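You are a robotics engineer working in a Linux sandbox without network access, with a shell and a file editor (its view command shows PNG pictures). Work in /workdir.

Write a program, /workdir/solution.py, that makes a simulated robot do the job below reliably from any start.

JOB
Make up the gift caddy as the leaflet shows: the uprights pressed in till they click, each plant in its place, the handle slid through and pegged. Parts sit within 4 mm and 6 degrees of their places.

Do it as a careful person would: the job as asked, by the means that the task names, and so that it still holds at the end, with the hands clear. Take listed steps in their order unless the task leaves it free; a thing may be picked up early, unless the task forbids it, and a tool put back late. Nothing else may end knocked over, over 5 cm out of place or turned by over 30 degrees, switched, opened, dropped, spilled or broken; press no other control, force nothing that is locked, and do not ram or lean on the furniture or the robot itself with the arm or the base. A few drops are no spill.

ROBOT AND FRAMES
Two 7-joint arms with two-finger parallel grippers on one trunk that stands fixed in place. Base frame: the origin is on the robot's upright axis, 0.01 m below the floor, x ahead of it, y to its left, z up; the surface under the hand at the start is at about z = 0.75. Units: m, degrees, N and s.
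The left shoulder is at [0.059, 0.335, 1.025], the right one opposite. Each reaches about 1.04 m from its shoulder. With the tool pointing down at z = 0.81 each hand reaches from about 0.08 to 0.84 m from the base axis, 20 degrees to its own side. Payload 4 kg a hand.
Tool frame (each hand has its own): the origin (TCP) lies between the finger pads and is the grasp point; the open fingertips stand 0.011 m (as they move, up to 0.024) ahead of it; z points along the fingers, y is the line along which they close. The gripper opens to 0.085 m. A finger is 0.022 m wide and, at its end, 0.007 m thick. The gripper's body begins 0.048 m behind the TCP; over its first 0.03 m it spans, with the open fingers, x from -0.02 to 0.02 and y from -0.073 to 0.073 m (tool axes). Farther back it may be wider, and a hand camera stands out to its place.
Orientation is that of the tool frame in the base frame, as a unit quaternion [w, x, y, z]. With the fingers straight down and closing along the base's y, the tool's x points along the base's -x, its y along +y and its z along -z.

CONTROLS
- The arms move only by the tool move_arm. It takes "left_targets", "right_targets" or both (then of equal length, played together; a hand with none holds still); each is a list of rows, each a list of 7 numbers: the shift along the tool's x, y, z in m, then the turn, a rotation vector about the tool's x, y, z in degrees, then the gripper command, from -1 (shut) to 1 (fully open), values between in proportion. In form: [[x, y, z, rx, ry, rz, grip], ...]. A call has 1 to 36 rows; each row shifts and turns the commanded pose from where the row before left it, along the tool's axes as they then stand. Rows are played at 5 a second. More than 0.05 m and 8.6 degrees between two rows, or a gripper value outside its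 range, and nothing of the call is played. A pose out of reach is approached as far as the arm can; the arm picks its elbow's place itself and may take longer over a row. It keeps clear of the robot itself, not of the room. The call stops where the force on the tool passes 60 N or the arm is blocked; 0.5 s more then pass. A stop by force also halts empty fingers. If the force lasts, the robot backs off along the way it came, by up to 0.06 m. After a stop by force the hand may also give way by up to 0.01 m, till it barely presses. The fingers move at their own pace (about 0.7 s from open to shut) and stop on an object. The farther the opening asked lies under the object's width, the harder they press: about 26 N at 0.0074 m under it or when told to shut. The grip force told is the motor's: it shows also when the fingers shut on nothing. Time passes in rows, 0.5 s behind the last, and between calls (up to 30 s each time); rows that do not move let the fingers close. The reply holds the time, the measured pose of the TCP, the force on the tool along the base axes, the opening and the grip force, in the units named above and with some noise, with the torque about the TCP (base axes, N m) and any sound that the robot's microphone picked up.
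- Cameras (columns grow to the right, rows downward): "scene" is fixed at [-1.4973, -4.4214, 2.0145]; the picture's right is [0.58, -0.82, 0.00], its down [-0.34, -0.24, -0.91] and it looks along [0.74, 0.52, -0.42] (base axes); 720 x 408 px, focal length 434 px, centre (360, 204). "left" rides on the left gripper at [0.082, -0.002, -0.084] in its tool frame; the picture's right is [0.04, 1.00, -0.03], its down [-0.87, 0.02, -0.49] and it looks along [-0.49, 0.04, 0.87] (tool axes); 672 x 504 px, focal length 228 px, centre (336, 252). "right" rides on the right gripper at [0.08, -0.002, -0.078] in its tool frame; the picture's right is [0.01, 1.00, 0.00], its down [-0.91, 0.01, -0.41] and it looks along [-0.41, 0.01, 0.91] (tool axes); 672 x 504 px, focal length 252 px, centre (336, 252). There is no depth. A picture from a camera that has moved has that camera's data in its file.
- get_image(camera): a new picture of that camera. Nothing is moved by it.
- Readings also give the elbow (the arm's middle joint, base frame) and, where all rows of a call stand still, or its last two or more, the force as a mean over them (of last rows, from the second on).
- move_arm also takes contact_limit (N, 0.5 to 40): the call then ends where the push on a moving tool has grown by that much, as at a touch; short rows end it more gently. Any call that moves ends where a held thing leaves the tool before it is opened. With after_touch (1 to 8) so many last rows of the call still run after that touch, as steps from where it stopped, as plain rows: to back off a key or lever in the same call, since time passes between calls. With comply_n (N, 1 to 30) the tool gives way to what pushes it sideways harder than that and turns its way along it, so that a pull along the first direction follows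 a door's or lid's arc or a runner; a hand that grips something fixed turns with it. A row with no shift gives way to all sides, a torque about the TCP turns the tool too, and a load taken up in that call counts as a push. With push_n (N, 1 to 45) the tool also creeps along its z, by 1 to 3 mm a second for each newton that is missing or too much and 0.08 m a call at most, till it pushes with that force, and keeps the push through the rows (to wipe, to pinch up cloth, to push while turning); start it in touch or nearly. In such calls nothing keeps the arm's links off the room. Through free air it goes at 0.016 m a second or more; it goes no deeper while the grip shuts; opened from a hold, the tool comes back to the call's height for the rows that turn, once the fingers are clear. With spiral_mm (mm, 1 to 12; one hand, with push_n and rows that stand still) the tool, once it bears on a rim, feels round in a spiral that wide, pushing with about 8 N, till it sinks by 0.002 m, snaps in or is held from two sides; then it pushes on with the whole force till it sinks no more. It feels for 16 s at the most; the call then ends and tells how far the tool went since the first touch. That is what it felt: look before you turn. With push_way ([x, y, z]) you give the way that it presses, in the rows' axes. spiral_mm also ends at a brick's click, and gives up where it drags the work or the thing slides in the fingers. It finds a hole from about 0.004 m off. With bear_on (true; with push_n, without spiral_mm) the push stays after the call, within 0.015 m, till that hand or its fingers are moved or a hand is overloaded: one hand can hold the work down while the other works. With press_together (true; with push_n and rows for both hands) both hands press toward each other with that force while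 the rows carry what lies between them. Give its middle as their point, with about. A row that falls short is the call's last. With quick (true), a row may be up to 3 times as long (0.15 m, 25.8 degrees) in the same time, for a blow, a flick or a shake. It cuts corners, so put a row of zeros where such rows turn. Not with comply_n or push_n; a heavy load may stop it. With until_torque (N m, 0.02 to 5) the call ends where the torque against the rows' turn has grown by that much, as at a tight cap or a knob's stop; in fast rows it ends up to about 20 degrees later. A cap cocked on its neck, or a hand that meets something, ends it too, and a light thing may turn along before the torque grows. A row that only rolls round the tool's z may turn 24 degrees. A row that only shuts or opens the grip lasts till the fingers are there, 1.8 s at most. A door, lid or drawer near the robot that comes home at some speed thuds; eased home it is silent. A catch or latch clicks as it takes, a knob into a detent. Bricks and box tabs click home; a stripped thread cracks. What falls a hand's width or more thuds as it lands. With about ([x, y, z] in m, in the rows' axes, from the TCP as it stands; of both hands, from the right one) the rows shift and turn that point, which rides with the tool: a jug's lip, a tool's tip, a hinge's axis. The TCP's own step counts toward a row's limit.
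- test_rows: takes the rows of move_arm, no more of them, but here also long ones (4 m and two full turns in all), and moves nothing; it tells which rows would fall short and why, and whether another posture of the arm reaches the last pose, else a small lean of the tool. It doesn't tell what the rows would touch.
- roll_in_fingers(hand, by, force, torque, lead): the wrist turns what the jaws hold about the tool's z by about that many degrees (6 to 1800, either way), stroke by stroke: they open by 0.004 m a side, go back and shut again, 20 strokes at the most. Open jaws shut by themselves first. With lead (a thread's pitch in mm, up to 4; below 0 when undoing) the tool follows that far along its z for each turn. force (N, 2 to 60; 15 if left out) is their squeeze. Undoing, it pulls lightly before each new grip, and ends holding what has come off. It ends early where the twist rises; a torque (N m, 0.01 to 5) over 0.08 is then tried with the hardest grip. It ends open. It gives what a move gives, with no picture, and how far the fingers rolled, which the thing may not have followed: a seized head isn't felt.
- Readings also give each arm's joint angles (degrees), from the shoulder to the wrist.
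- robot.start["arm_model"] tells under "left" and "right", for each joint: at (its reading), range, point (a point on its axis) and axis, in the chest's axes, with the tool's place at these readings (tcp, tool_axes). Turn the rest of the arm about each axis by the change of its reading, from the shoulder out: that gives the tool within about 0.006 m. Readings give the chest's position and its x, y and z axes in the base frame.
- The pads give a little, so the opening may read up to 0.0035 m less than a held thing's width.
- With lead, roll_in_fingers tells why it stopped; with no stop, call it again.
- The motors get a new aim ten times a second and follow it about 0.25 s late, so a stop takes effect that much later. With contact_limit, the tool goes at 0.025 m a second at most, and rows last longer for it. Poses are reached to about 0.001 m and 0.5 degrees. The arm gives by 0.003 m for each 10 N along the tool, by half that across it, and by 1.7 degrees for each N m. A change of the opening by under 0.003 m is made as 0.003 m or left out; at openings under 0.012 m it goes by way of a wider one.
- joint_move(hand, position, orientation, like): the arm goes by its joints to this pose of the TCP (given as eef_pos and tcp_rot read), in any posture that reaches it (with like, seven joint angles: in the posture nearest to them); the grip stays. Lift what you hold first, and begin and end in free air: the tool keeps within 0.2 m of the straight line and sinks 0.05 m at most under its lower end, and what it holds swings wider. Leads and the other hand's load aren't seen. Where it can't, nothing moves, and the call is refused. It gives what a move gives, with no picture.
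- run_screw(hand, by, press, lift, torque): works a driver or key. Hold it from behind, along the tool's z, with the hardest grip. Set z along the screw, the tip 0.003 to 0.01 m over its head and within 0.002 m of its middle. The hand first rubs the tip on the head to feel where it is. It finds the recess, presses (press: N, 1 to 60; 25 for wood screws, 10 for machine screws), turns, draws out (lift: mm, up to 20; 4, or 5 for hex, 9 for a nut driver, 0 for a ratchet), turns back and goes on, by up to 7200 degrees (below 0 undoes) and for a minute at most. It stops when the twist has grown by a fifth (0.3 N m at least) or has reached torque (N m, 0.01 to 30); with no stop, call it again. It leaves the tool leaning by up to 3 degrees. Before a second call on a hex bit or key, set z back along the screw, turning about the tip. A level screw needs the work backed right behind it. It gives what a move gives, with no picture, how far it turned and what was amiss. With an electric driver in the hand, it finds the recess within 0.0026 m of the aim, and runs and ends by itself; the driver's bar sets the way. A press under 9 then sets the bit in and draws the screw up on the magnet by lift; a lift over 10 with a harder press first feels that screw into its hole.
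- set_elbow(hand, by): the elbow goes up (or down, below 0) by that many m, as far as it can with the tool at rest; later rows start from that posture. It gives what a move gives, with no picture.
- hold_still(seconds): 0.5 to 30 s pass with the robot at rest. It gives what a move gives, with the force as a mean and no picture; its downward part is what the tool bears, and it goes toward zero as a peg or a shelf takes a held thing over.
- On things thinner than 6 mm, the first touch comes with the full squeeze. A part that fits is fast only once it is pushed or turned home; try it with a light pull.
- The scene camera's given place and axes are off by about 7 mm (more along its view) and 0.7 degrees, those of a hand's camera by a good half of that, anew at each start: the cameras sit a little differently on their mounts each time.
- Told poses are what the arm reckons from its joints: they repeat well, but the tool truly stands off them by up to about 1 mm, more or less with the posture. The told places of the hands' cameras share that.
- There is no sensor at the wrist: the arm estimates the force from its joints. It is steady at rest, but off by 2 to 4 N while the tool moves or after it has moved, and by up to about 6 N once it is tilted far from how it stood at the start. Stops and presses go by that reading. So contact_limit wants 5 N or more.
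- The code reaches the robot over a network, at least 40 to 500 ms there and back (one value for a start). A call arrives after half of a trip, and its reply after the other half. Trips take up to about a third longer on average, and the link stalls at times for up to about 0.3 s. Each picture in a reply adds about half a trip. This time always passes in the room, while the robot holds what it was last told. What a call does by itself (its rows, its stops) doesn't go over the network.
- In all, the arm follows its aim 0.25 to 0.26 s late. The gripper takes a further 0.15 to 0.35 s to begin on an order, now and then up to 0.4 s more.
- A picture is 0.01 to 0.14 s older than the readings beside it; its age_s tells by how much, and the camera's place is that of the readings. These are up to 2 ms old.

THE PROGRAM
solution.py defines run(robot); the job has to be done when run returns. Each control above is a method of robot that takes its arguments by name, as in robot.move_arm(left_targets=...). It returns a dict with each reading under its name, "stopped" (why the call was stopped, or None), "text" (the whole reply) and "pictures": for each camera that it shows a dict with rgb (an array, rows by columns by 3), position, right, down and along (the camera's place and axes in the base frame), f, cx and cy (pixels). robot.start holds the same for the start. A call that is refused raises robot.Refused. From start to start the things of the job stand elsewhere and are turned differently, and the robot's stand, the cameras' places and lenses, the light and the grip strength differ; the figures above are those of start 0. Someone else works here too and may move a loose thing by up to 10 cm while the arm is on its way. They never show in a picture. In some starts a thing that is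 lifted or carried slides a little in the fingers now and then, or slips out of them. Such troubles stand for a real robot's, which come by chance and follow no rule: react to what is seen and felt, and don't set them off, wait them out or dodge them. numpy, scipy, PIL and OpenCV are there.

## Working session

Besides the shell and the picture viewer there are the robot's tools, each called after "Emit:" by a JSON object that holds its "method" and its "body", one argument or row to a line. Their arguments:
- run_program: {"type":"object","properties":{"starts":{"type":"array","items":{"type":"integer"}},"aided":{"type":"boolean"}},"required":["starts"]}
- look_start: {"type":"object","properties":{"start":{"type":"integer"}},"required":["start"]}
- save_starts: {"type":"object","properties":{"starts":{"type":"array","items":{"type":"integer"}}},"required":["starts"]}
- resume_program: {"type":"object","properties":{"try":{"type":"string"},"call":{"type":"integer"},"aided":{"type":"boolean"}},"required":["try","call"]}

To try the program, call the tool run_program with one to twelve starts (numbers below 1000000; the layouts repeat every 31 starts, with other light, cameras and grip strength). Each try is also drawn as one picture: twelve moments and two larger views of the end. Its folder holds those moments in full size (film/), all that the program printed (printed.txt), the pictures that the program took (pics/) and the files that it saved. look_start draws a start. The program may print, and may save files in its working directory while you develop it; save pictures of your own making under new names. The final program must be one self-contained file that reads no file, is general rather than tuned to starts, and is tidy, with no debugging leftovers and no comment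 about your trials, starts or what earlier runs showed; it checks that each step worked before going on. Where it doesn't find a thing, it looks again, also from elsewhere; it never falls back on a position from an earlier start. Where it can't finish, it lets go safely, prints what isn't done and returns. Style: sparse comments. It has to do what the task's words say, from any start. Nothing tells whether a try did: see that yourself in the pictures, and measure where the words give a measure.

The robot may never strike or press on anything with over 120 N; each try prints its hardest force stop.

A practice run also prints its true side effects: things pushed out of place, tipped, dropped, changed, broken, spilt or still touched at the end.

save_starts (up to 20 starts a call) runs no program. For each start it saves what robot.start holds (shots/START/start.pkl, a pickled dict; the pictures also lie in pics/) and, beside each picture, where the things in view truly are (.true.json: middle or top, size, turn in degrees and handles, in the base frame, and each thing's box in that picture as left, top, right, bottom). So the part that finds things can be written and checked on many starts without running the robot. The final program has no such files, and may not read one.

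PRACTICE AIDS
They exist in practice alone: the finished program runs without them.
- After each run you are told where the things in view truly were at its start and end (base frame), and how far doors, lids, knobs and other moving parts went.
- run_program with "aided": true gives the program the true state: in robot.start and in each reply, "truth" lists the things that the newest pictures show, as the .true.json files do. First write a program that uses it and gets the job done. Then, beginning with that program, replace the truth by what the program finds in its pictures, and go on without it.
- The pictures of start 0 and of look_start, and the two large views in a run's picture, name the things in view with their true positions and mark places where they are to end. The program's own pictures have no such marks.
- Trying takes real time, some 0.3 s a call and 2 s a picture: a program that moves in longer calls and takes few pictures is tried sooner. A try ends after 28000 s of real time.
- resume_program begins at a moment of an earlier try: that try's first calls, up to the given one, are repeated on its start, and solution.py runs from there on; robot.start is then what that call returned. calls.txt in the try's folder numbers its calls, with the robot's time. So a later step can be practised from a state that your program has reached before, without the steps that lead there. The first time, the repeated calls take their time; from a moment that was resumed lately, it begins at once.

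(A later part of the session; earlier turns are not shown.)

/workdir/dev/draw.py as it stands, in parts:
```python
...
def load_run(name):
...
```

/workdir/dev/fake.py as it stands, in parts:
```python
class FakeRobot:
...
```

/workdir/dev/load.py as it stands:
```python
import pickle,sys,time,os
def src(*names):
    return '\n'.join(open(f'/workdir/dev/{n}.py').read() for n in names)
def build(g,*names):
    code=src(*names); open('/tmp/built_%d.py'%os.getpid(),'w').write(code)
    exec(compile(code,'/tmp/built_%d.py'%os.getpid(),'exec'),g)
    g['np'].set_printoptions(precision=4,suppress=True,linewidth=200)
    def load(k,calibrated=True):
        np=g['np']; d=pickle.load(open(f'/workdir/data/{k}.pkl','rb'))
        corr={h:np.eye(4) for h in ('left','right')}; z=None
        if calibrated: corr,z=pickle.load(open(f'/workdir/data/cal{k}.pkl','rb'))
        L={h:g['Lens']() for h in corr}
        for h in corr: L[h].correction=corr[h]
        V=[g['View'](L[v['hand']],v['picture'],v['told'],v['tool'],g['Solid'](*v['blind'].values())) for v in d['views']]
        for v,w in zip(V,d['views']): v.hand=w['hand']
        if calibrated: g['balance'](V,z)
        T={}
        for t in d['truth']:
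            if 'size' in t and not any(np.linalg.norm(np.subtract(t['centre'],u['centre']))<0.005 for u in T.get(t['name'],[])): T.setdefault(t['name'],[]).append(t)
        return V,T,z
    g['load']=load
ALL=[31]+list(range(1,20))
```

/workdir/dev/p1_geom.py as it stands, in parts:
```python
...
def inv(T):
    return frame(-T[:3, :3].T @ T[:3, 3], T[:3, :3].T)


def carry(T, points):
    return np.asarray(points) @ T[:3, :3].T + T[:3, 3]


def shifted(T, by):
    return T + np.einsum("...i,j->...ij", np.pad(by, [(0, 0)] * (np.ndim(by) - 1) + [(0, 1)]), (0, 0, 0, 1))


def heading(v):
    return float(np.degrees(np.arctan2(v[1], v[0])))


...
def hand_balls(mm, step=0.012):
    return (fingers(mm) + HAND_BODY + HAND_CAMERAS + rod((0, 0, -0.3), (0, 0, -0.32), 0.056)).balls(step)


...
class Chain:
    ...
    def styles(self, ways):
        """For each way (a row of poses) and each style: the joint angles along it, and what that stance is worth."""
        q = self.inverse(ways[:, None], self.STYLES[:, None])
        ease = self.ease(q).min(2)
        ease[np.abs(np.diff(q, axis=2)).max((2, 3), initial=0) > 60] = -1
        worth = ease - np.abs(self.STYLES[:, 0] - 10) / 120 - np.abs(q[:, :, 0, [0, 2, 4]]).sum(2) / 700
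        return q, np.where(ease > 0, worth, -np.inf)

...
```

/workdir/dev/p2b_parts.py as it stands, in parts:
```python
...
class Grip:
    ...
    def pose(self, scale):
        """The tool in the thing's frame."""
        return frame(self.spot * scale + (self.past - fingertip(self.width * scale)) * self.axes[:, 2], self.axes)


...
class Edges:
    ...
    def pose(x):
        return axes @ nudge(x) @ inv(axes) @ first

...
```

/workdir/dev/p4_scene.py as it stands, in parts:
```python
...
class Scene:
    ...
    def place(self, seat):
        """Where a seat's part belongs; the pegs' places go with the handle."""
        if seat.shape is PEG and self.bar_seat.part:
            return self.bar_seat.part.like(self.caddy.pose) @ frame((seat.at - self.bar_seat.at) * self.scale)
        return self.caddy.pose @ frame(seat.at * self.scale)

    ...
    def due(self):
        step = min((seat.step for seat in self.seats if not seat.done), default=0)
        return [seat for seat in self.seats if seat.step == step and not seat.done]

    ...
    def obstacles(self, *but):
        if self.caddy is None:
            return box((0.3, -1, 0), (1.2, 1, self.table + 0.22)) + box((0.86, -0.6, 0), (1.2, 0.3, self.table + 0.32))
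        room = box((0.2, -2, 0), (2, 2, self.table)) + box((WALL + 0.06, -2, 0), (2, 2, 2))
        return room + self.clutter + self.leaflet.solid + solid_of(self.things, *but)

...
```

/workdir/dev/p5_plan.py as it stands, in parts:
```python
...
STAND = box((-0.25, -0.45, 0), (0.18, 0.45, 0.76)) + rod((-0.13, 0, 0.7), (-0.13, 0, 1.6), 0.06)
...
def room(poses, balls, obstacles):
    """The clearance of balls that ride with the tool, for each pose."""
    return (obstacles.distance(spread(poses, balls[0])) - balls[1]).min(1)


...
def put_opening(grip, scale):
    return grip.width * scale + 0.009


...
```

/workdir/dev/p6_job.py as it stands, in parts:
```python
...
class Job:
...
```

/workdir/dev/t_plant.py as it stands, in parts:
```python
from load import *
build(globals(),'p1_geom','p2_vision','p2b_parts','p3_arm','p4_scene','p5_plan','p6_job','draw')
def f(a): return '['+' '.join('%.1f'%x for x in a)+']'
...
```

```bash
cd /workdir; ls runs/027_start{31,3,7,19}; tail -3 runs/027_start19/printed.txt; grep -v "poise\|refit\|found\| g \|plant\|check\|off" runs/027_start19/log.txt | cut -c1-150 | head -90
```

```text
runs/027_start19:
calls.txt
film
film.png
log.txt
pics
printed.txt
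solution.py
views.pkl

runs/027_start3:
log.txt
pics
printed.txt
solution.py
views.pkl

runs/027_start31:
log.txt
pics
printed.txt
solution.py
views.pkl

runs/027_start7:
log.txt
pics
printed.txt
solution.py
views.pkl
Setback: the right hand didn't get through: refused: it found no way there; nothing moved
Setback: the right hand didn't get through: refused: it found no way there; nothing moved
Setback: the right hand didn't get through: refused: it found no way there; nothing moved
44 83 PLAN right upright [718.9 -366.5] w12 lean 24 short 0 worth 6.1 seat [-113.3 0.0 5.5]
53 134 grip 11.6 11.6 35.7
58 141 in hand upright q0.98 d [0.1 0.4 0.4] [-0.0 -0.1 0.1] err [-0.5 0.1 -1.0] tilt 0
63 148 down True 30.16 [-0.5 0.0 -1.4]
70 158 watch left [-63.3 205.2 82.6]
70 158 in hand upright q0.91 d [0.7 -0.5 -0.1] [0.0 -0.2 0.1] err [0.4 -0.7 -0.9] tilt 0
70 158 miss [-0.7 0.7] 51.26
78 164 in hand upright q0.88 d [0.2 -0.3 -0.7] [-0.2 0.1 0.1] err [-0.1 -0.4 -1.4] tilt 0
78 164 miss [-0.5 -0.7] 41.9
85 170 in hand upright q0.88 d [-0.2 -0.3 0.3] [-0.2 -0.0 0.1] err [0.7 -0.2 -1.2] tilt 1
85 170 miss [-1.1 -0.3] 41.96
92 175 in hand upright q0.91 d [0.6 0.2 0.1] [0.2 -0.2 -0.0] err [0.2 0.1 -1.1] tilt 0
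92 175 miss [0.4 -0.8] 42.09
97 181 down True 29.39 [-0.9 -1.5 -1.0]
101 183 in hand upright q0.89 d [-0.2 -0.8 -0.1] [-0.3 0.2 0.0] err [0.5 -0.6 -1.4] tilt 0
101 183 miss [0.4 0.5] 50.97
108 188 in hand upright q0.88 d [-0.5 0.4 -0.3] [0.1 0.1 -0.0] err [0.7 0.0 -2.2] tilt 0
108 188 miss [1.0 0.6] 42.07
115 193 in hand upright q0.91 d [0.3 -0.4 -0.0] [-0.1 -0.0 0.1] err [0.5 -1.0 -1.6] tilt 0
115 193 miss [-0.6 -0.2] 41.69
120 199 down True 29.69 [-0.7 0.2 -0.2]
124 201 in hand upright q0.89 d [-0.4 -0.4 0.4] [-0.1 0.2 0.1] err [0.5 -0.8 -1.2] tilt 0
124 201 miss [-0.3 1.6] 50.15
131 207 in hand upright q0.90 d [-0.1 -0.0 -0.1] [0.0 -0.1 -0.0] err [0.5 -1.2 -1.2] tilt 1
131 207 miss [-0.1 -0.8] 42.2
138 212 in hand upright q0.93 d [0.1 -0.4 0.3] [-0.2 -0.1 -0.0] err [0.3 -0.9 -1.4] tilt 1
138 212 miss [0.6 1.6] 42.79
145 217 in hand upright q0.94 d [-0.1 -0.4 -0.3] [-0.2 0.1 0.1] err [0.2 -0.9 -1.9] tilt 0
145 217 miss [0.0 0.7] 41.26
150 223 down True 28.86 [-0.4 0.5 0.2]
154 225 in hand upright q0.89 d [-1.2 -0.5 0.2] [-0.1 0.4 0.1] err [0.5 -1.0 -1.7] tilt 0
154 225 miss [0.2 0.6] 50.59
154 225 TROUBLE the upright doesn't go in
155 227 PLAN right upright [769.8 -233.5] w12 lean 24 short 0 worth 5.9 seat [113.3 0.0 5.5]
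165 250 watch left [-19.5 110.5 84.5]
165 250 in hand upright q0.91 d [-0.8 1.5 0.8] [0.4 0.1 -0.2] err [0.2 -0.4 -0.7] tilt 1
165 250 miss [1.6 -0.9] 100.5
173 256 in hand upright q0.95 d [0.3 0.2 -0.4] [0.0 0.1 -0.2] err [0.3 0.2 -0.5] tilt 0
173 256 miss [-0.7 -0.5] 42.72
180 261 in hand upright q0.94 d [0.2 0.0 -0.1] [0.1 -0.1 -0.1] err [0.4 0.4 -0.7] tilt 0
180 261 miss [-0.9 -0.7] 42.52
187 266 in hand upright q0.95 d [-0.6 -0.2 -0.3] [-0.1 0.2 0.0] err [0.0 -0.5 -1.1] tilt 0
187 266 miss [1.2 -0.6] 42.23
192 274 down True 1.43 [-2.9 -1.5 2.4]
207 300 push 15 None [-0.2 1.6 14.7] [] [2.5 0.4 -0.3]
208 302  * move_arm None snap [(0.0, 25.7)]
208 302 push 25 None [-6.3 -3.0 25.3] ['snap'] [0.5 -0.3 -1.1]
211 306 PLAN right upright [761.8 -412.5] w12 lean -36 short 0 worth 5.9 seat [-113.3 0.0 5.5]
219 322 grip 11.6 11.6 35.9
224 327 in hand upright q0.92 d [0.9 0.0 0.2] [-0.0 -0.3 -0.1] err [0.9 -0.7 -0.4] tilt 0
229 336 down True 2.16 [-1.3 -3.1 2.8]
241 351  * move_arm None snap [(0.0, 25.6)]
241 351 push 15 None [-2.3 -2.0 14.2] ['snap'] [1.3 0.8 -2.4]
244 355 PLAN right white heather [509.8 279.7] w53 lean -24 short 0 worth 6.0 seat [-68.0 44.0 6.0]
260 390 grip 42.4 51.25 21.8
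271 407 down True -0.1069 [2.2 1.4 2.9]
276 413 PLAN right red cyclamen [656.7 77.1] w53 lean 24 short 0 worth 6.3 seat [0.0 44.0 6.0]
286 437  * move_arm stopped in row 2 (right hand): the held thing left the tool; the commanded pose is now the None [(55.6, 1.0)]
291 441 grip 53.2 51.25 35.3
303 458 down True -0.1513 [-0.7 0.3 2.2]
308 464 PLAN right purple heather [569.3 118.4] w53 lean -12 short 0 worth 6.6 seat [68.0 44.0 6.0]
322 483 grip 48.8 51.25 20.4
333 500 down True -0.1639 [-0.9 -0.3 2.0]
338 505 PLAN left purple heather [582.2 202.5] w53 lean 50 short 0 worth 3.3 seat [-68.0 -44.0 6.0]
352 538 grip 49.6 51.25 20.2
362 557 watch right [-107.9 -73.5 50.1]
362 557 in hand purple heather q0.93 d [0.3 -1.0 0.8] [0.6 -0.4 0.7] err [-0.2 -0.9 -0.2] tilt 0
362 557 miss [-0.4 0.5] 150.3
368 566 down False 0.1556 [-0.4 0.8 1.4]
373 572 PLAN left red cyclamen [632.6 304.0] w53 lean 50 short 0 worth 3.7 seat [0.0 -44.0 6.0]
389 599 grip 47.2 51.25 21.2
399 620 watch right [-165.8 25.6 65.2]
399 620 in hand red cyclamen q0.93 d [2.6 -0.1 -0.4] [1.9 -2.4 3.3] err [-0.6 -0.0 -0.3] tilt 3
399 620 miss [-4.5 -0.9] 149.9
405 629 down False -0.1371 [-0.9 1.1 0.5]
410 634 PLAN left white heather [713.8 243.9] w53 lean -12 short 0 worth 6.6 None
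428 700 grip 41.6 51.25 21.5
437 712 down False 0.04041 [-0.2 -0.6 6.1]
484 807 PLAN left white heather [601.2 39.1] w53 lean 0 short 0 worth 6.8 None
499 866 grip 41.6 51.25 21.7
509 878 down False 0.2165 [-1.5 0.9 5.5]
573 994 PLAN left white heather [659.3 100.8] w53 lean 0 short 0 worth 6.8 None
588 1053 grip 42.8 51.25 21.1
598 1065 down True 0.1854 [0.3 0.1 1.6]
643 1150 PLAN left white heather [598.6 50.1] w53 lean 0 short 0 worth 6.9 None
656 1198 grip 51.2 51.25 17.6
666 1210 down False 0.09834 [-0.4 0.9 4.4]
712 1307 PLAN left white heather [620.7 110.3] w53 lean 0 short 0 worth 6.9 None
727 1366 grip 41.6 51.25 22.1
734 1376 down True 0.4097 [-1.2 1.5 0.8]
```

```bash
cd /workdir; for k in 31 3 7; do echo == $k; tail -1 runs/027_start$k/log.txt | cut -c1-100; cat runs/027_start$k/printed.txt | sort | uniq -c | head -5; grep "PLAN\|TROUB\|EXC\| \* " runs/027_start$k/log.txt | grep -v snap | cut -c1-150 | head -16; done; ls -l --time-style=full-iso runs/027_start*/log.txt | cut -d' ' -f6- | cut -c1-90
```

```text
== 31
6111 13643 found red [7.2 7.2]
      2 Setback: the red cyclamen isn't where it was
      2 Setback: the right hand didn't get through: refused: it found no way there; nothing moved
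44 81 PLAN right upright [634.3 -282.8] w12 lean 24 short 0 worth 5.8 seat [113.3 0.0 5.5]
80 161 PLAN right upright [620.6 -216.9] w12 lean 12 short 0 worth 6.6 seat [-113.3 0.0 5.5]
114 205 PLAN left white heather [659.9 146.3] w53 lean -24 short 0 worth 6.3 seat [-68.0 44.0 6.0]
145 256 PLAN right purple heather [499.8 130.2] w53 lean -12 short 0 worth 6.5 seat [68.0 44.0 6.0]
177 301 PLAN right red cyclamen [530.7 61.2] w53 lean 0 short 0 worth 6.6 seat [0.0 44.0 6.0]
180 305 TROUBLE the red cyclamen isn't where it was
220 380 PLAN right red cyclamen [423.2 185.4] w53 lean 0 short 0 worth 6.6 seat [0.0 44.0 6.0]
251 443 PLAN left purple heather [742.8 312.4] w53 lean 50 short 0 worth 4.5 seat [-68.0 -44.0 6.0]
286 500 PLAN left red cyclamen [531.7 60.2] w53 lean 24 short 0 worth 5.2 seat [0.0 -44.0 6.0]
290 511 TROUBLE the red cyclamen isn't where it was
333 600 PLAN left red cyclamen [531.5 59.2] w53 lean 24 short 0 worth 5.1 seat [0.0 -44.0 6.0]
363 664 PLAN left white heather [669.5 462.6] w53 lean 0 short 0 worth 6.7 None
431 808 PLAN left white heather [509.2 138.9] w53 lean 0 short 0 worth 6.8 None
501 961 PLAN left white heather [477.1 78.4] w53 lean 0 short 0 worth 6.8 None
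570 1110 PLAN left white heather [509.4 149.8] w53 lean 0 short 0 worth 6.8 None
641 1271 PLAN left white heather [478.0 88.7] w53 lean 0 short 0 worth 6.8 None
== 3
6104 13612 found red [8.8 8.3]
      1 Setback: the red cyclamen isn't where it was
43 78 PLAN right upright [641.0 -420.2] w12 lean 24 short 0 worth 5.9 seat [113.3 0.0 5.5]
78 158 PLAN right upright [651.7 -487.1] w12 lean 12 short 0 worth 6.5 seat [-113.3 0.0 5.5]
112 204 PLAN left white heather [788.5 114.7] w53 lean 36 short 0 worth 5.7 seat [-68.0 44.0 6.0]
144 258 PLAN right purple heather [577.4 -230.1] w53 lean -12 short 0 worth 6.4 seat [68.0 44.0 6.0]
175 305 PLAN right red cyclamen [539.7 66.5] w53 lean 12 short 0 worth 6.4 seat [0.0 44.0 6.0]
178 320 TROUBLE the red cyclamen isn't where it was
218 389 PLAN right red cyclamen [539.6 66.5] w53 lean 0 short 0 worth 6.4 seat [0.0 44.0 6.0]
250 454 PLAN right red cyclamen [584.6 -13.6] w53 lean 24 short 0 worth 6.3 seat [0.0 -44.0 6.0]
279 496 PLAN left white heather [724.1 224.2] w53 lean -12 short 0 worth 6.7 None
348 652 PLAN left purple heather [660.3 21.8] w53 lean -12 short 0 worth 6.6 None
419 814 PLAN right purple heather [570.1 -89.9] w53 lean 0 short 0 worth 6.8 None
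490 977 PLAN left white heather [680.1 108.4] w53 lean -12 short 0 worth 6.7 None
559 1128 PLAN right purple heather [568.5 -30.2] w53 lean 0 short 0 worth 6.8 None
626 1278 PLAN left white heather [629.1 60.0] w53 lean 0 short 0 worth 6.8 None
697 1433 PLAN left white heather [578.3 10.1] w53 lean 0 short 0 worth 6.8 None
766 1585 PLAN right purple heather [570.6 -89.7] w53 lean 0 short 0 worth 6.8 None
== 7
5998 14862 found red [7.9 7.4]
      1 Setback: the right hand didn't get through: refused: it found no way there; nothing moved
45 104 PLAN right upright [736.2 -474.0] w12 lean 12 short 0 worth 6.4 seat [113.3 0.0 5.5]
77 184 PLAN right upright [729.8 -540.5] w12 lean 24 short 0 worth 6.4 seat [-113.3 0.0 5.5]
111 239 PLAN right white heather [606.7 159.0] w53 lean -24 short 0 worth 6.2 seat [-68.0 44.0 6.0]
142 296 PLAN right purple heather [669.8 -88.0] w53 lean -12 short 0 worth 6.7 seat [68.0 44.0 6.0]
174 356 PLAN right red cyclamen [571.2 50.9] w53 lean 0 short 0 worth 6.7 seat [0.0 44.0 6.0]
204 403 PLAN right red cyclamen [825.1 -16.9] w53 lean 36 short 0 worth 5.0 seat [0.0 -44.0 6.0]
240 470 PLAN left purple heather [776.7 186.6] w53 lean 24 short 0 worth 6.4 None
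312 642 PLAN left white heather [719.5 90.0] w53 lean 12 short 0 worth 6.6 None
380 809 PLAN right purple heather [612.2 -49.7] w53 lean 0 short 0 worth 6.8 None
449 975 PLAN right purple heather [560.5 0.2] w53 lean 0 short 0 worth 6.8 None
519 1144 PLAN right purple heather [609.6 -58.1] w53 lean -12 short 0 worth 6.7 None
591 1323 PLAN right purple heather [671.4 -70.0] w53 lean 12 short 0 worth 6.7 None
660 1494 PLAN right purple heather [610.5 -30.0] w53 lean 0 short 0 worth 6.8 None
732 1675 PLAN right purple heather [589.6 -90.0] w53 lean 0 short 0 worth 6.8 None
803 1855 PLAN right purple heather [559.2 -30.2] w53 lean 0 short 0 worth 6.8 None
872 2021 PLAN right purple heather [588.5 -88.4] w53 lean 0 short 0 worth 6.8 None
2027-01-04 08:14:41.614613380 +0000 runs/027_start1/log.txt
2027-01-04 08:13:07.378609405 +0000 runs/027_start12/log.txt
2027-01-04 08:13:00.534609116 +0000 runs/027_start17/log.txt
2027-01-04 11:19:16.191080487 +0000 runs/027_start19/log.txt
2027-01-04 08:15:07.906911369 +0000 runs/027_start2/log.txt
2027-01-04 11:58:37.055180064 +0000 runs/027_start3/log.txt
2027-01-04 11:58:05.095178716 +0000 runs/027_start31/log.txt
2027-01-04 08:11:53.054606270 +0000 runs/027_start6/log.txt
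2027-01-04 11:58:40.007180189 +0000 runs/027_start7/log.txt
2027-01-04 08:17:05.790619461 +0000 runs/027_start9/log.txt
```

```bash
cd /workdir/dev; ls -la ../runs/027_start{19,3,7,31}/views.pkl; du -sh ../runs; df -h /workdir | tail -1; python - <<'E'
import pickle
for k in (19,3,7,31):
    f=f'/workdir/runs/027_start{k}/views.pkl'
    try:
        D=pickle.load(open(f,'rb')); D=[d for d in D if d['n']<520]; pickle.dump(D,open(f,'wb')); print(k,len(D))
    except Exception as e: print(k,e)
    D=None
E
rm -rf ../runs/027_start{19,3,7,31}/pics; rm -f /tmp/built_*
```

```text
-rw-r--r-- 1 agent agent 381045441 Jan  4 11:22 ../runs/027_start19/views.pkl
-rw-r--r-- 1 agent agent 780043410 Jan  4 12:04 ../runs/027_start3/views.pkl
-rw-r--r-- 1 agent agent 722430290 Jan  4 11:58 ../runs/027_start31/views.pkl
-rw-r--r-- 1 agent agent 782393574 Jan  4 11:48 ../runs/027_start7/views.pkl
7.2G	../runs
/dev/vda        252G  9.0G   73G  11% /
19 Ran out of input
3 106
7 106
31 108
```

```bash
cd /workdir/dev; cat > t_why.py <<'E'
from load import *
build(globals(),'p1_geom','p2_vision','p2b_parts','p3_arm','p4_scene','p5_plan','p6_job','draw','fake')
R=load_run(sys.argv[1]); n=min(R,key=lambda k:abs(k-int(sys.argv[2]))); S=R[n].scene; J=Job(FakeRobot()); J.scene=S
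print(n,S.scale,[(s.shape.name,s.at) for s in S.due])
seat=S.due[0]; th=next(t for t in S.loose if t.shape is seat.shape); C=inv(S.caddy.pose)
print('clutter',np.c_[carry(C,S.clutter.centre),S.clutter.half]*1000)
for t in S.fitted: print(t.shape.name,(C@t.pose)[:3,3]*1000,t.scale)
for g in th.shape.grips[:9]:
    P=S.place(seat)@th.shape.turns@g.pose(th.scale)
    print(g.lean,(room(P,hand_balls(round(put_opening(g,th.scale)*1000)),S.obstacles(th))*1000).round().astype(int))
E
python t_why.py 027_start19 410
```

```text
Traceback (most recent call last):
  File "/workdir/dev/t_why.py", line 3, in <module>
    R=load_run(sys.argv[1]); n=min(R,key=lambda k:abs(k-int(sys.argv[2]))); S=R[n].scene; J=Job(FakeRobot()); J.scene=S
  File "/tmp/built_31068.py", line 2020, in load_run
    D=pickle.load(open(f'/workdir/runs/{name}/views.pkl','rb')); shapes={s.name:s for s in [CADDY,LEAFLET,UPRIGHT,BAR,PEG,*PLANTS]}; out={}
EOFError: Ran out of input
```

```bash
cd /workdir/dev; python t_why.py 027_start31 363;  python t_why.py 027_start3 279
```

```text
363 1.0344474841928017 [('white heather', array([ 0.068, -0.044,  0.006]))]
clutter [[-252.1838   57.1151   15.2531   49.5776  112.3347   14.5   ]
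 [-654.3999   60.3863   15.8426  125.2719   18.0517   14.5   ]
 [-255.0222   65.1278   30.7719   36.3223   91.7685   30.    ]
 [-643.9497   60.1826   31.3271  100.3646   16.8757   30.    ]]
upright [-117.347    -0.0601    6.4972] 1.0344474841928017
upright [117.6992  -0.2139   6.6279] 1.0344474841928017
white heather [-70.3424  45.5157   6.2067] 1.0344474841928017
red cyclamen [ 0.     45.5157  6.2067] 1.0344474841928017
purple heather [70.3424 45.5157  6.2067] 1.0344474841928017
purple heather [-70.3424 -45.5157   6.2067] 1.0344474841928017
red cyclamen [  0.     -45.5157   6.2067] 1.0344474841928017
-50 [-34 -21  -9  -9  -9 -14 -13  -5  -4  -6  -6  -6  -5  -5 -13 -26 -32 -16 -19 -14 -28 -28 -16 -21]
-36 [-23 -16  -2  -8  -7  -8  -4  -5  -4  -6  -6  -6  -9 -22 -30 -39 -34 -16 -17 -13 -19 -19 -10 -16]
-24 [-12  -7   5  -3  -8  -8  -5  -5  -6  -6  -6  -6 -10 -21 -26 -24 -18 -11 -11 -11  -8  -5  -4  -7]
-12 [  0   1  10   2  -6  -4  -4  -5  -6  -6  -6  -5  -2  -6  -8 -12 -12  -5  -4  -5  -6  -6   0  -3]
0 [  0  -1   7   6  -2  -4  -3  -6  -6  -6  -5  -1   0  -1 -10 -15 -15  -4  -3  -6  -6  -6  -5  -1]
12 [ -2  -6  -8  -7  -3  -5  -4  -5  -6  -6   0  -3   0 -10 -10 -10  -7  -4  -4  -5  -6  -6  -6  -5]
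24 [-10 -21 -26 -24 -18  -8  -5  -8  -8  -5  -4  -4   0   4   5  -3  -8  -8  -5  -5  -6  -6  -6  -6]
36 [ -9 -22 -30 -39 -34 -16  -5  -8  -7  -8 -10  -3   0   2  -2  -8  -7  -8  -4  -5  -4  -6  -6  -6]
50 [ -5  -5 -13 -26 -32 -16  -8 -10  -9 -15 -13  -5  -3  -5  -9  -9  -9 -14 -13  -5  -4  -6  -6  -6]
279 1.050664277731781 [('purple heather', array([-0.068, -0.044,  0.006])), ('white heather', array([ 0.068, -0.044,  0.006]))]
clutter [[-271.0381   78.1775   14.6953   50.5      38.       14.5   ]
 [-241.6309  103.8721   14.7423   10.5      13.       14.5   ]
 [-338.812    89.0957   14.7185    8.       15.5      14.5   ]
 [-390.4506   39.317    14.6272   14.2767   47.1261   14.5   ]
 [-330.4372   51.7813   14.6482   10.5       8.       14.5   ]
 [-639.2858 -107.984    14.3608   48.       25.5      14.5   ]
 [-323.9908   96.9153   30.2326    8.        8.       30.    ]
 [-288.9419   95.2344   30.228    18.       10.5      30.    ]
 [-256.4508   95.9944   30.2282   10.5      10.5      30.    ]
 [-310.5005   54.7192   30.1529   15.5      10.5      30.    ]
 [-248.1929   63.6786   30.1672    8.        8.       30.    ]
 [-365.73     43.3286   30.1337   11.8252   31.9271   30.    ]
 [-612.6111  -72.3797   29.9266   10.5      10.5      30.    ]
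 [-661.3171  -85.5221   29.9039   17.5344   35.423    30.    ]]
upright [-118.6036    0.1161    6.2675] 1.050664277731781
upright [118.967   -0.1291   6.3274] 1.050664277731781
white heather [-71.4452  46.2292   6.304 ] 1.050664277731781
red cyclamen [ 0.     46.2292  6.304 ] 1.050664277731781
purple heather [71.4452 46.2292  6.304 ] 1.050664277731781
red cyclamen [ -0.     -46.2292   6.304 ] 1.050664277731781
-50 [ -5  -6  -6  -6  -3  -3  -2  -7  -7  -7  -7  -4  -2 -14 -14 -29 -29 -16 -21 -17 -33 -27 -12  -5]
-36 [ -7  -6  -6  -6  -4  -5  -2  -8  -8  -4   1   7   3  -3  -7 -14 -14 -14 -18 -16 -32 -34 -29 -21]
-24 [ -7  -6  -6  -5  -6  -5  -2  -3  -6  -1   8   9   3  -3   0  -5  -6  -6  -5  -6 -15 -20 -21 -17]
-12 [  1  -6  -6  -6  -6  -4  -2  -4  -1   2  13   6   3   1   3  -6  -5  -6  -4  -4 -13 -12  -4  -3]
0 [  4   3  -5  -6  -6  -6  -3  -4   1   8   9   3   4   3  -5  -6  -6  -6  -3  -4 -16 -15 -10   0]
12 [ 3  1  3 -6 -5 -6 -4 -4 -1 -3 -4 -3  1 -6 -6 -6 -6 -4 -2 -4 -4 -5 -5 -5]
24 [  3  -3   0  -5  -6  -6  -5  -6 -15 -20 -21 -17  -7  -6  -6  -5  -6  -5  -2  -3  -6  -1   8   9]
36 [  3  -3  -7  -4  -8  -8  -5 -16 -32 -34 -29 -21  -7  -6  -6  -6  -4  -5  -2  -8  -8  -4   1   7]
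50 [ -2  -4  -9 -10  -7  -7  -5 -17 -33 -27 -12  -5  -5  -6  -6  -6  -3  -3  -2  -7  -7  -7  -7  -4]
```

```bash
cd /workdir/dev; cat >> t_why.py <<'E'
print(S.caddy.pose[:2,3],heading(S.caddy.pose[:3,0]))
g=next(g for g in th.shape.grips if g.lean==0); P=S.place(seat)@th.shape.turns@g.pose(th.scale); ob=S.obstacles(th)+STAND
for up in (0,.02,.04,.075,.15): print(up,(room(shifted(P,up*Z),hand_balls(round(put_opening(g,th.scale)*1000)),ob)*1000).round().astype(int))
for a in J.arms:
    q,w=a.chain.styles(np.stack([shifted(P,.15*Z),P],1)); print(a.name,w.max(1).round(1))
E
python t_why.py 027_start31 363 | tail -8
```

```text
[ 0.6727 -0.0304] 95.93568722088254
0 [  0  -1   7   6  -2  -4  -3  -6  -6  -6  -5  -1   0  -1 -10 -15 -15  -4  -3  -6  -6  -6  -5  -1]
0.02 [ 5  4 12 10  1 -1 -3 -5 -6 -6 -4  4  5  3 -2 -2 -2 -1 -3 -5 -6 -6 -4  4]
0.04 [18 17 20 16  7  3 -3 -4 -6 -6 -3  9 18 17 18 16  7  3 -3 -4 -6 -6 -3  9]
0.075 [21 27 30 32 22 14  5  0  1  0  0  9 21 27 30 32 22 14  5  0  1  0  0  9]
0.15 [44 44 44 44 44 42 37 35 35 35 36 39 44 44 44 44 44 42 37 35 35 35 36 39]
left [-inf -inf -inf -inf -inf -inf -inf -inf -inf -inf -inf -inf -inf -inf -inf -inf -inf -inf -inf -inf -inf -inf -inf -inf]
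right [-inf -inf -inf -inf -inf -inf -inf -inf -inf -inf -inf -inf -inf -inf -inf -inf -inf -inf -inf -inf -inf -inf -inf -inf]
```

```bash
cd /workdir; awk '$1>=44 && $1<=125' runs/027_start19/log.txt | grep -v "found\| g " | cut -c1-120; awk '$1>=222 && $1<=234' runs/027_start19/log.txt | cut -c1-120
```

```text
44 83 PLAN right upright [718.9 -366.5] w12 lean 24 short 0 worth 6.1 seat [-113.3 0.0 5.5]
48 126 refit upright q1.00 d [-0.5 -0.3 -0.0] [-0.0 0.1 -0.1] err [-0.4 -0.7 -0.6] tilt 0
51 129 refit upright q1.00 d [-0.4 -0.1 -0.0] [-0.0 0.1 0.1] err [-0.6 -0.8 -0.6] tilt 0
53 134 grip 11.6 11.6 35.7
58 141 refit caddy q0.97 d [-0.5 -0.0 0.1] [-0.0 0.0 0.1] err [-0.3 0.2 -1.1] tilt 0
58 141 in hand upright q0.98 d [0.1 0.4 0.4] [-0.0 -0.1 0.1] err [-0.5 0.1 -1.0] tilt 0
62 145 poise 4 [0.2 -0.0 0.3]
63 148 down True 30.16 [-0.5 0.0 -1.4]
70 158 watch left [-63.3 205.2 82.6]
70 158 refit caddy q0.84 d [0.2 -0.2 -0.1] [0.0 -0.0 0.2] err [-0.1 -0.0 -1.2] tilt 0
70 158 in hand upright q0.91 d [0.7 -0.5 -0.1] [0.0 -0.2 0.1] err [0.4 -0.7 -0.9] tilt 0
70 158 miss [-0.7 0.7] 51.26
75 164 poise 4 [0.3 1.0 -0.3]
78 164 refit caddy q0.84 d [0.1 -0.1 -0.1] [0.0 -0.0 -0.0] err [-0.0 -0.1 -1.3] tilt 0
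78 164 in hand upright q0.88 d [0.2 -0.3 -0.7] [-0.2 0.1 0.1] err [-0.1 -0.4 -1.4] tilt 0
78 164 miss [-0.5 -0.7] 41.9
82 169 poise 4 [1.3 0.7 -0.3]
85 170 refit caddy q0.87 d [0.0 0.3 0.1] [0.0 -0.0 -0.0] err [0.0 0.2 -1.1] tilt 0
85 170 in hand upright q0.88 d [-0.2 -0.3 0.3] [-0.2 -0.0 0.1] err [0.7 -0.2 -1.2] tilt 1
85 170 miss [-1.1 -0.3] 41.96
89 174 poise 4 [-0.9 0.4 -0.7]
92 175 refit caddy q0.86 d [0.1 -0.1 -0.0] [0.0 -0.0 -0.0] err [0.1 0.1 -1.2] tilt 0
92 175 in hand upright q0.91 d [0.6 0.2 0.1] [0.2 -0.2 -0.0] err [0.2 0.1 -1.1] tilt 0
92 175 miss [0.4 -0.8] 42.09
96 179 poise 4 [-0.8 0.5 -0.6]
97 181 down True 29.39 [-0.9 -1.5 -1.0]
101 183 refit caddy q0.89 d [0.1 0.1 -0.2] [-0.0 -0.0 0.0] err [0.2 0.1 -1.4] tilt 0
101 183 in hand upright q0.89 d [-0.2 -0.8 -0.1] [-0.3 0.2 0.0] err [0.5 -0.6 -1.4] tilt 0
101 183 miss [0.4 0.5] 50.97
105 187 poise 4 [-0.5 -0.6 0.6]
108 188 refit caddy q0.88 d [-0.2 0.2 0.2] [0.0 -0.0 0.0] err [-0.1 0.4 -1.2] tilt 0
108 188 in hand upright q0.88 d [-0.5 0.4 -0.3] [0.1 0.1 -0.0] err [0.7 0.0 -2.2] tilt 0
108 188 miss [1.0 0.6] 42.07
112 193 poise 4 [0.3 0.3 -0.9]
115 193 refit caddy q0.87 d [0.0 -0.2 -0.1] [0.0 -0.0 -0.0] err [-0.0 0.2 -1.3] tilt 0
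115 193 in hand upright q0.91 d [0.3 -0.4 -0.0] [-0.1 -0.0 0.1] err [0.5 -1.0 -1.6] tilt 0
115 193 miss [-0.6 -0.2] 41.69
119 198 poise 4 [1.1 -0.7 0.4]
120 199 down True 29.69 [-0.7 0.2 -0.2]
124 201 refit caddy q0.90 d [0.2 0.0 -0.0] [0.0 -0.0 -0.0] err [0.1 0.2 -1.3] tilt 0
124 201 in hand upright q0.89 d [-0.4 -0.4 0.4] [-0.1 0.2 0.1] err [0.5 -0.8 -1.2] tilt 0
124 201 miss [-0.3 1.6] 50.15
224 327 refit caddy q0.94 d [-0.5 -0.0 -0.3] [-0.0 0.0 -0.2] err [-0.4 -0.4 -1.0] tilt 0
224 327 in hand upright q0.92 d [0.9 0.0 0.2] [-0.0 -0.3 -0.1] err [0.9 -0.7 -0.4] tilt 0
228 332 poise 4 [-1.0 -0.3 -0.6]
229 336 down True 2.16 [-1.3 -3.1 2.8]
234 341 refit caddy q0.91 d [-0.2 0.0 0.2] [0.0 -0.0 -0.0] err [-0.6 -0.4 -0.8] tilt 0
234 341 check upright q0.97 d [0.6 0.1 2.8] [0.1 0.0 -0.2] err [0.3 -0.1 1.0] tilt 0
234 341 off [-0.2 -0.6 2.8]
```

```bash
cd /workdir; cat dev/e11.py; for k in 1 2 6 9 12 17; do echo == $k; awk '/PLAN.*handle/{p=1} p' runs/027_start$k/log.txt | grep "PLAN\|TROUB\|EXC\| \* \|tip\| in [TF]\|pushed\|down\|travel\|miss" | cut -c1-110 ; done | head -150
```

```text
def run(robot):
    job=Job(robot); _D['rig']=job.rig; L,R=job.arms
    for arm in job.arms: arm.shift((1.1-arm.pose[2,3])*Z)
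    job.park(L); rng=np.random.default_rng(int(R.pose[0,3]*1e5)); out=[]
    for k in range(7):
        base=frame((rng.uniform(.45,.72),rng.uniform(-.45,0),1.03),tool_down(rng.choice([0,60,-60,180])+rng.uniform(-20,20),rng.choice([0,12,-12])))
        try: job.travel(R,base)
        except Trouble: continue
        for tip,d in (((0,0,.05),-Z),((-.3,0,.02),unit(-base[:3,0]*(1,1,0)))):
          for mode in ('A','B','C','D','E'):
            goal=base@nudge(rng.normal(size=6)*(2,2,2,1,1,1)); R.line(shifted(base,-0.03*d))
            at=lambda g: shifted(goal,-g*d); lag=np.eye(4)
            def err(g):
                e=carry(R.pose,tip)-carry(at(g),tip); return e-d*(e@d)
            if mode=='A': R.poise(at(.003),tip)
            if mode=='B':
                R.line(at(.02)); R.line(at(.003),0.004,loaded=True)
                for _ in range(2):
                    aim=shifted(R.aim,-err(.003)); R.play([shifted(aim,-t*d) for t in (.004,.008,.008,.004,0)],loaded=True)
            if mode in 'CD':
                R.line(at(.024)); R.line(at(.018),0.004,loaded=True); last=.018
                for g in (.012,.007,.003):
                    R.line(shifted(R.aim,(last-g)*d-err(last)*(1 if mode=='C' else .6)),0.003,loaded=True); last=g
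            if mode=='E':
                R.line(at(.02)); R.line(at(.003),0.004,loaded=True)
                for _ in range(3):
                    if dist(err(.003))>.0002: R.shift(-err(.003),loaded=True)
            e0=dist(err(.003)); R.shift(.004*d,.002,loaded=True); e1=dist(err(-.001))
            out.append((mode,tip[0]!=0,e0*1000,e1*1000))
    pickle.dump(out,open('out.pkl','wb'))
== 1
403 699 PLAN left handle [439.6 -330.1] w16 lean -12 short 0 worth 5.1 seat [0.0 0.0 165.5]
426 754 tip [1.1 -0.1 2.5] [-0.3 -0.1 0.1]
432 760 in False -1.783 [0.9 0.3 -0.2]
433 760 pushed [-0.0 0.2 0.4] -1.802
441 783 tip [0.6 -0.0 2.6] [-0.7 0.0 0.2]
447 790 in False -1.621 [0.7 -0.6 -1.0]
448 790 pushed [0.0 -0.1 -0.3] -1.659
454 797 PLAN right peg [599.5 -456.6] w16 lean 0 short 3 worth 5.3 seat [-133.0 0.0 148.8]
475 841 miss [-1.2 1.2] 61.47
483 848 miss [-1.0 -0.0] 34.6
490 854 miss [0.1 0.6] 35.06
495 860 down True 26.28 [0.8 0.6 0.8]
499 862 miss [-0.1 0.8] 46.59
506 869 miss [-0.3 0.1] 34.96
511 876 down False 3.151 [2.0 0.0 2.0]
528 903 PLAN right peg [491.0 -298.9] w16 lean 0 short 3 worth 5.6 seat [133.0 0.0 148.8]
547 945 miss [0.4 1.2] 59.21
553 950 miss [-0.6 -0.1] 36.41
558 957 down False 2.675 [1.1 1.2 1.8]
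== 2
404 800 PLAN left handle [450.2 -135.8] w16 lean 12 short 0 worth 4.9 seat [0.0 0.0 165.5]
427 853 tip [-0.4 -1.0 0.2] [0.2 -0.7 -0.0]
433 862 in False -1.335 [0.1 -0.7 -1.2]
434 862 pushed [-0.0 0.1 -0.3] -1.044
443 890 tip [0.7 1.9 -1.4] [0.1 0.4 0.5]
449 899 in False -1.825 [0.1 2.2 0.6]
450 899 pushed [0.3 -0.1 -0.5] -1.593
456 908 PLAN right peg [660.2 -404.9] w16 lean 12 short 3 worth 4.8 seat [-133.0 0.0 148.8]
476 954 miss [-2.6 -1.8] 63.6
484 962 miss [1.1 0.3] 36.35
488 965 miss [-0.3 0.0] 36.33
491 972 down False 2.631 [0.1 -1.7 1.0]
508 1000 PLAN right peg [608.5 -362.0] w16 lean 0 short 3 worth 5.4 seat [133.0 0.0 148.8]
526 1035 miss [-1.4 0.4] 64.28
532 1041 miss [0.3 0.3] 35.91
537 1050 down False 2.819 [-0.2 -0.3 1.0]
== 6
297 584 PLAN right handle [451.4 -187.9] w16 lean -12 short 0 worth 5.3 seat [0.0 0.0 165.5]
319 631 tip [0.7 0.7 2.1] [-0.2 0.2 0.3]
325 641 in False -1.665 [-2.0 1.0 0.5]
326 641 pushed [-0.3 0.4 0.8] -2.129
336 671 tip [-1.2 -1.2 2.4] [-0.4 -0.4 -0.5]
342 680 in False -2.299 [-2.4 0.5 -1.6]
343 680 pushed [-0.0 -0.3 0.3] -2.017
349 689 PLAN right peg [670.1 -491.5] w16 lean 12 short 3 worth 5.1 seat [-133.0 0.0 148.8]
369 741 miss [-1.0 1.4] 60.89
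377 750 miss [-0.1 0.1] 37.75
382 759 down False 2.858 [-0.9 -0.4 1.1]
399 787 PLAN right peg [462.0 -374.1] w16 lean 0 short 3 worth 5.7 seat [133.0 0.0 148.8]
417 822 miss [1.4 0.2] 60.08
425 832 miss [0.3 0.1] 36.99
430 841 down False 2.779 [-0.1 0.4 1.9]
== 9
331 594 PLAN left handle [490.3 -133.1] w16 lean -12 short 0 worth 5.4 seat [0.0 0.0 165.5]
342 621  * move_arm stopped in row 4 (left hand): the held thing left the tool; the commanded pose is now the 
343 622 TROUBLE the handle slipped out of the fingers
389 719 PLAN left handle [490.9 -132.0] w16 lean 12 short 0 worth 5.3 seat [0.0 0.0 165.5]
411 776 tip [-1.0 -0.1 17.2] [-2.9 0.2 -0.1]
417 784 in False -1.9 [1.7 1.3 0.3]
418 784 pushed [-0.1 -0.0 -0.0] -2.094
428 812 tip [-0.5 -0.1 3.8] [-1.0 -0.1 -0.1]
434 819 in False -2.216 [1.3 1.4 -0.3]
435 819 pushed [0.1 -0.2 -0.3] -2.419
441 827 PLAN right peg [607.9 -372.3] w16 lean 24 short 18 worth 5.0 seat [133.0 0.0 148.8]
461 871 miss [0.2 0.0] 60.92
469 878 miss [0.2 0.6] 37.15
474 885 down False 18.01 [-1.3 -1.5 1.1]
491 915 PLAN right peg [530.8 -529.8] w16 lean 0 short 3 worth 5.8 seat [-133.0 0.0 148.8]
509 952 TROUBLE the handle: it has slid along
509 952 PLAN right peg [665.3 -266.3] w16 lean 0 short 0 worth 5.9 None
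518 973 miss [-0.4 -0.4] 149.7
524 981 down False 0.391 [-2.2 -1.6 6.5]
569 1078 PLAN right handle [656.8 -131.1] w16 lean 24 short 0 worth 8.0 seat [0.0 0.0 165.5]
584 1127 PLAN right peg [550.6 119.6] w16 lean 0 short 3 worth 5.8 seat [-133.0 0.0 148.8]
604 1166 miss [-0.5 0.4] 61.17
612 1174 miss [0.2 0.4] 36.54
617 1181 down False 2.529 [-1.5 -1.1 -0.6]
== 12
303 530 PLAN right handle [390.6 -202.1] w16 lean -24 short 35 worth 2.5 seat [0.0 0.0 165.5]
325 578 tip [-0.5 1.9 2.2] [0.1 -0.2 0.4]
330 584 in False -2.325 [0.3 -1.7 -1.2]
331 584 pushed [-0.5 0.8 0.8] -2.28
342 615 tip [0.2 -0.6 2.5] [0.2 -0.7 -0.2]
348 622 in False -2.268 [0.2 -2.2 0.4]
349 622 pushed [-0.0 -0.1 -0.2] -2.35
355 629 PLAN right handle [526.3 -311.6] w16 lean 0 short 0 worth 8.3 seat [0.0 0.0 165.5]
371 657 PLAN right peg [518.2 -451.6] w16 lean 0 short 3 worth 4.8 seat [-133.0 0.0 148.8]
389 695 miss [-0.9 0.1] 60.63
394 699 miss [-0.0 0.2] 33.65
398 706 down False 2.447 [0.3 -1.3 1.8]
415 733 PLAN right peg [657.5 -537.4] w16 lean 0 short 3 worth 5.7 seat [133.0 0.0 148.8]
433 762 miss [0.4 1.2] 60.3
441 770 miss [0.2 1.2] 34.29
448 776 miss [0.0 0.5] 33.92
453 784 down False 2.009 [0.4 -0.4 1.4]
== 17
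359 692 PLAN left handle [447.4 -195.3] w16 lean 12 short 0 worth 4.6 seat [0.0 0.0 165.5]
381 743 tip [0.2 -2.7 1.9] [0.1 -0.1 -0.4]
387 751 in False -2.064 [0.0 -1.1 -0.2]
388 751 pushed [0.6 -0.1 0.1] -2.108
397 776 tip [-0.1 0.9 1.6] [0.0 -0.4 0.3]
403 785 in False -1.776 [-1.5 -0.9 1.6]
404 785 pushed [0.8 0.2 -0.9] -1.689
410 794 PLAN right peg [548.5 -415.6] w16 lean 24 short 17 worth 4.4 seat [133.0 0.0 148.8]
431 850 miss [1.1 2.7] 61.73
439 859 miss [-0.4 0.3] 35.27
444 866 down False 16.34 [1.7 0.2 -1.0]
462 897 PLAN right peg [643.9 -540.4] w16 lean 0 short 3 worth 5.6 seat [-133.0 0.0 148.8]
481 934 miss [0.1 -0.3] 57.71
489 942 miss [-0.2 -0.4] 34.62
494 951 down False 3.003 [2.2 1.3 -0.5]
```

```bash
cd /workdir; grep "PLAN\|TROUB\|caddy\| \* \|down" runs/027_start2/log.txt | cut -c1-120 | head -24; for k in 1 2 6 9 12 17 19 3 7 31; do awk '$1<520 && $3=="plant"' runs/027_start$k/log.txt | tr -d '[]' | awk -v k=$k '{d=sqrt($5*$5+$6*$6); if (d>7||$4<0.35) print k,$0}'; done;  for k in 1 2 6 9 12 17 19 3 7 31; do awk -v k=$k '$1<520 && $3=="bare" {print k,$0}' runs/027_start$k/log.txt; done | head -20
```

```text
43 88 PLAN right upright [520.1 -512.2] w56 lean 24 short 0 worth 5.7 seat [-113.3 0.0 5.5]
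58 140 refit caddy q0.93 d [-0.6 -0.5 0.3] [0.0 0.0 -0.3] err [-1.1 -0.1 -2.5] tilt 0
63 149 down False 3.359 [-1.2 -2.0 8.9]
68 156 refit caddy q0.94 d [-0.1 -0.2 0.5] [-0.0 0.0 0.0] err [-1.1 -0.4 -2.0] tilt 0
71 158 refit caddy q0.94 d [0.5 -0.0 0.3] [-0.0 -0.0 -0.0] err [-0.6 -0.4 -1.7] tilt 0
76 168  * move_arm None snap [(0.0, 18.9)]
79 172 refit caddy q0.95 d [-0.1 0.2 0.1] [-0.0 0.0 0.0] err [-0.7 -0.3 -1.6] tilt 0
82 175 refit caddy q0.96 d [0.2 -0.0 0.1] [0.0 -0.0 -0.0] err [-0.5 -0.3 -1.4] tilt 0
89 190  * move_arm stopped in row 6 (right hand): the arm was blocked; the commanded pose is now the measured None [(0.0
93 196 bare caddy 0.154 0.6667
93 196 refit caddy q0.48 d [-9.3 3.3 0.3] [-0.0 -0.0 0.1] err [4.1 -2.0 -1.1] tilt 0
96 198 refit caddy q0.96 d [-5.0 1.9 0.0] [-0.0 -0.0 0.1] err [-0.9 -0.1 -1.0] tilt 0
103 213  * move_arm stopped in row 6 (right hand): the arm was blocked; the commanded pose is now the measured None [(0.
107 219 refit caddy q0.49 d [-9.5 3.1 0.3] [-0.0 -0.0 0.0] err [4.6 -1.9 -0.8] tilt 0
110 223 refit caddy q0.97 d [-4.9 1.6 -0.5] [-0.0 -0.0 0.0] err [-0.3 -0.3 -1.3] tilt 0
117 237  * move_arm stopped in row 6 (right hand): the arm was blocked; the commanded pose is now the measured None [(0.
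121 243 refit caddy q0.92 d [-0.3 0.2 -0.3] [-0.0 -0.0 -0.0] err [-0.6 -0.1 -1.6] tilt 0
121 243 PLAN right upright [519.9 -445.5] w12 lean 0 short 0 worth 6.7 seat [113.3 0.0 5.5]
134 265 refit caddy q0.92 d [0.6 -0.6 0.2] [-0.0 0.0 -0.0] err [0.1 -0.7 -1.3] tilt 0
139 274 down True 0.1473 [1.1 -1.3 1.6]
144 280 refit caddy q0.91 d [0.1 0.5 0.2] [-0.0 0.0 -0.0] err [0.1 -0.2 -1.1] tilt 0
147 283 refit caddy q0.92 d [-0.3 0.3 -0.3] [0.0 0.0 -0.0] err [-0.2 0.1 -1.4] tilt 0
152 293  * move_arm None snap [(0.0, 18.7)]
155 297 refit caddy q0.92 d [0.3 -0.3 0.1] [-0.0 0.0 0.0] err [-0.8 -0.2 -1.3] tilt 0
2 187 361 plant 0.6198 -2.0 -10.0
2 190 365 plant 0.6076 -2.0 -10.0
2 245 468 plant 0.5175 -2.0 -8.0
12 159 308 plant 0.5801 -6.0 -4.0
12 162 311 plant 0.5655 -6.0 -4.0
3 149 271 plant 0.5702 4.0 6.0
3 178 320 plant 0.5533 14.0 -26.0
31 118 219 plant 0.4776 0.0 10.0
31 180 305 plant 0.3326 -4.0 28.0
31 290 511 plant 0.4824 -4.0 20.0
31 336 627 plant 0.545 -6.0 8.0
31 339 629 plant 0.5339 -4.0 8.0
2 93 196 bare caddy 0.154 0.6667
```

```bash
cd /workdir; for k in 1 17 19 6; do echo == $k; awk '$1<420' runs/027_start$k/log.txt | awk '/PLAN/{printf "\n%s %s L%s:", $1,$5,$11} $3=="g"{printf " %s %s %s",$4,$5,$6} /TROUB/{printf " TROUBLE@%s",$1} /down/{printf " down %s",$5}' | tr -d '[' | grep -v "upright\|handle"; done
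```

```text
== 1

136 white L36: 52.3 52.4 0.0] 46.8 47.1 0.0] 41.3 46.7 18.0] down -0.8442
171 red L0: 52.3 52.9 1.5] 46.8 52.9 18.3] down -0.1973
204 purple L0: 52.3 52.4 0.0] 46.8 48.3 31.5] 41.7 48.1 19.7] down 0.1279
234 purple L24: 52.3 52.4 0.7] 46.8 52.0 19.5] down 30.08 down -3.983
277 white L36: 52.3 52.9 0.0] 46.8 49.2 17.7] 42.6 49.2 17.9] TROUBLE@296 57.6 57.5 0.1]
339 white L-36: 52.3 52.4 0.1] 46.8 47.1 0.1] 41.3 42.3 3.0] 35.8 42.3 17.7] down -0.1133
372 red L0: 52.3 52.4 0.1] 46.8 47.1 0.1] 41.3 46.0 18.8] down -0.04318
== 17

113 white L-12: 52.1 52.5 0.7] 46.6 52.5 22.7] down -0.3226
143 red L12: 52.1 51.9 0.2] 46.6 51.3 18.9] down -0.5706
171 purple L-12: 52.1 51.9 0.1] 46.6 51.6 18.9] down -0.04891
202 purple L50: 52.1 52.5 0.0] 46.6 51.6 19.1] down 0.3751
237 red L-12: 52.1 53.1 3.5] 46.6 53.1 34.5] down 0.08534
269 white L24: 52.1 51.9 0.0] 46.6 46.8 0.0] 41.1 45.9 19.6] TROUBLE@286
328 white L24: 52.1 51.9 1.4] 46.6 51.9 22.1] down 0.5369
410 peg Lshort:
== 19

244 white L-24: 51.2 50.8 0.0] 45.7 46.0 0.0] 40.2 42.4 16.7] 35.8 42.4 21.4] down -0.1069
276 red L24: 51.2 52.4 2.5] 45.7 55.6 1.0] 40.2 53.2 35.5] down -0.1513
308 purple L-12: 51.2 51.2 0.1] 45.7 48.8 20.7] 42.2 48.8 20.6] down -0.1639
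338 purple L50: 51.2 51.2 0.0] 45.7 49.6 20.8] 42.6 49.2 20.9] down 0.1556
373 red L50: 51.2 51.2 0.2] 45.7 47.6 32.7] 41.0 47.2 22.1] down -0.1371
410 white L-12:
== 6

113 red L24: 56.2 56.3 0.0] 50.7 53.6 17.2] 47.0 53.6 18.0] down -0.5023
144 purple L0: 56.2 56.3 0.1] 50.7 56.0 16.0] down -0.4651
176 white L12: 56.2 56.9 1.5] 50.7 56.9 16.3] down -0.3106
201 white L65: 56.2 56.3 0.0] 50.7 54.0 17.0] 47.4 54.0 17.1] down 1.176
237 red L24: 56.2 56.3 0.0] 50.7 52.4 15.7] 45.8 52.4 21.9] down 0.3022
270 purple L24: 56.2 56.3 0.0] 50.7 51.1 0.2] 45.2 48.8 17.4] down 0.4045
349 peg Lshort: down 2.858 26.0 26.5 0.0]
399 peg Lshort:
```

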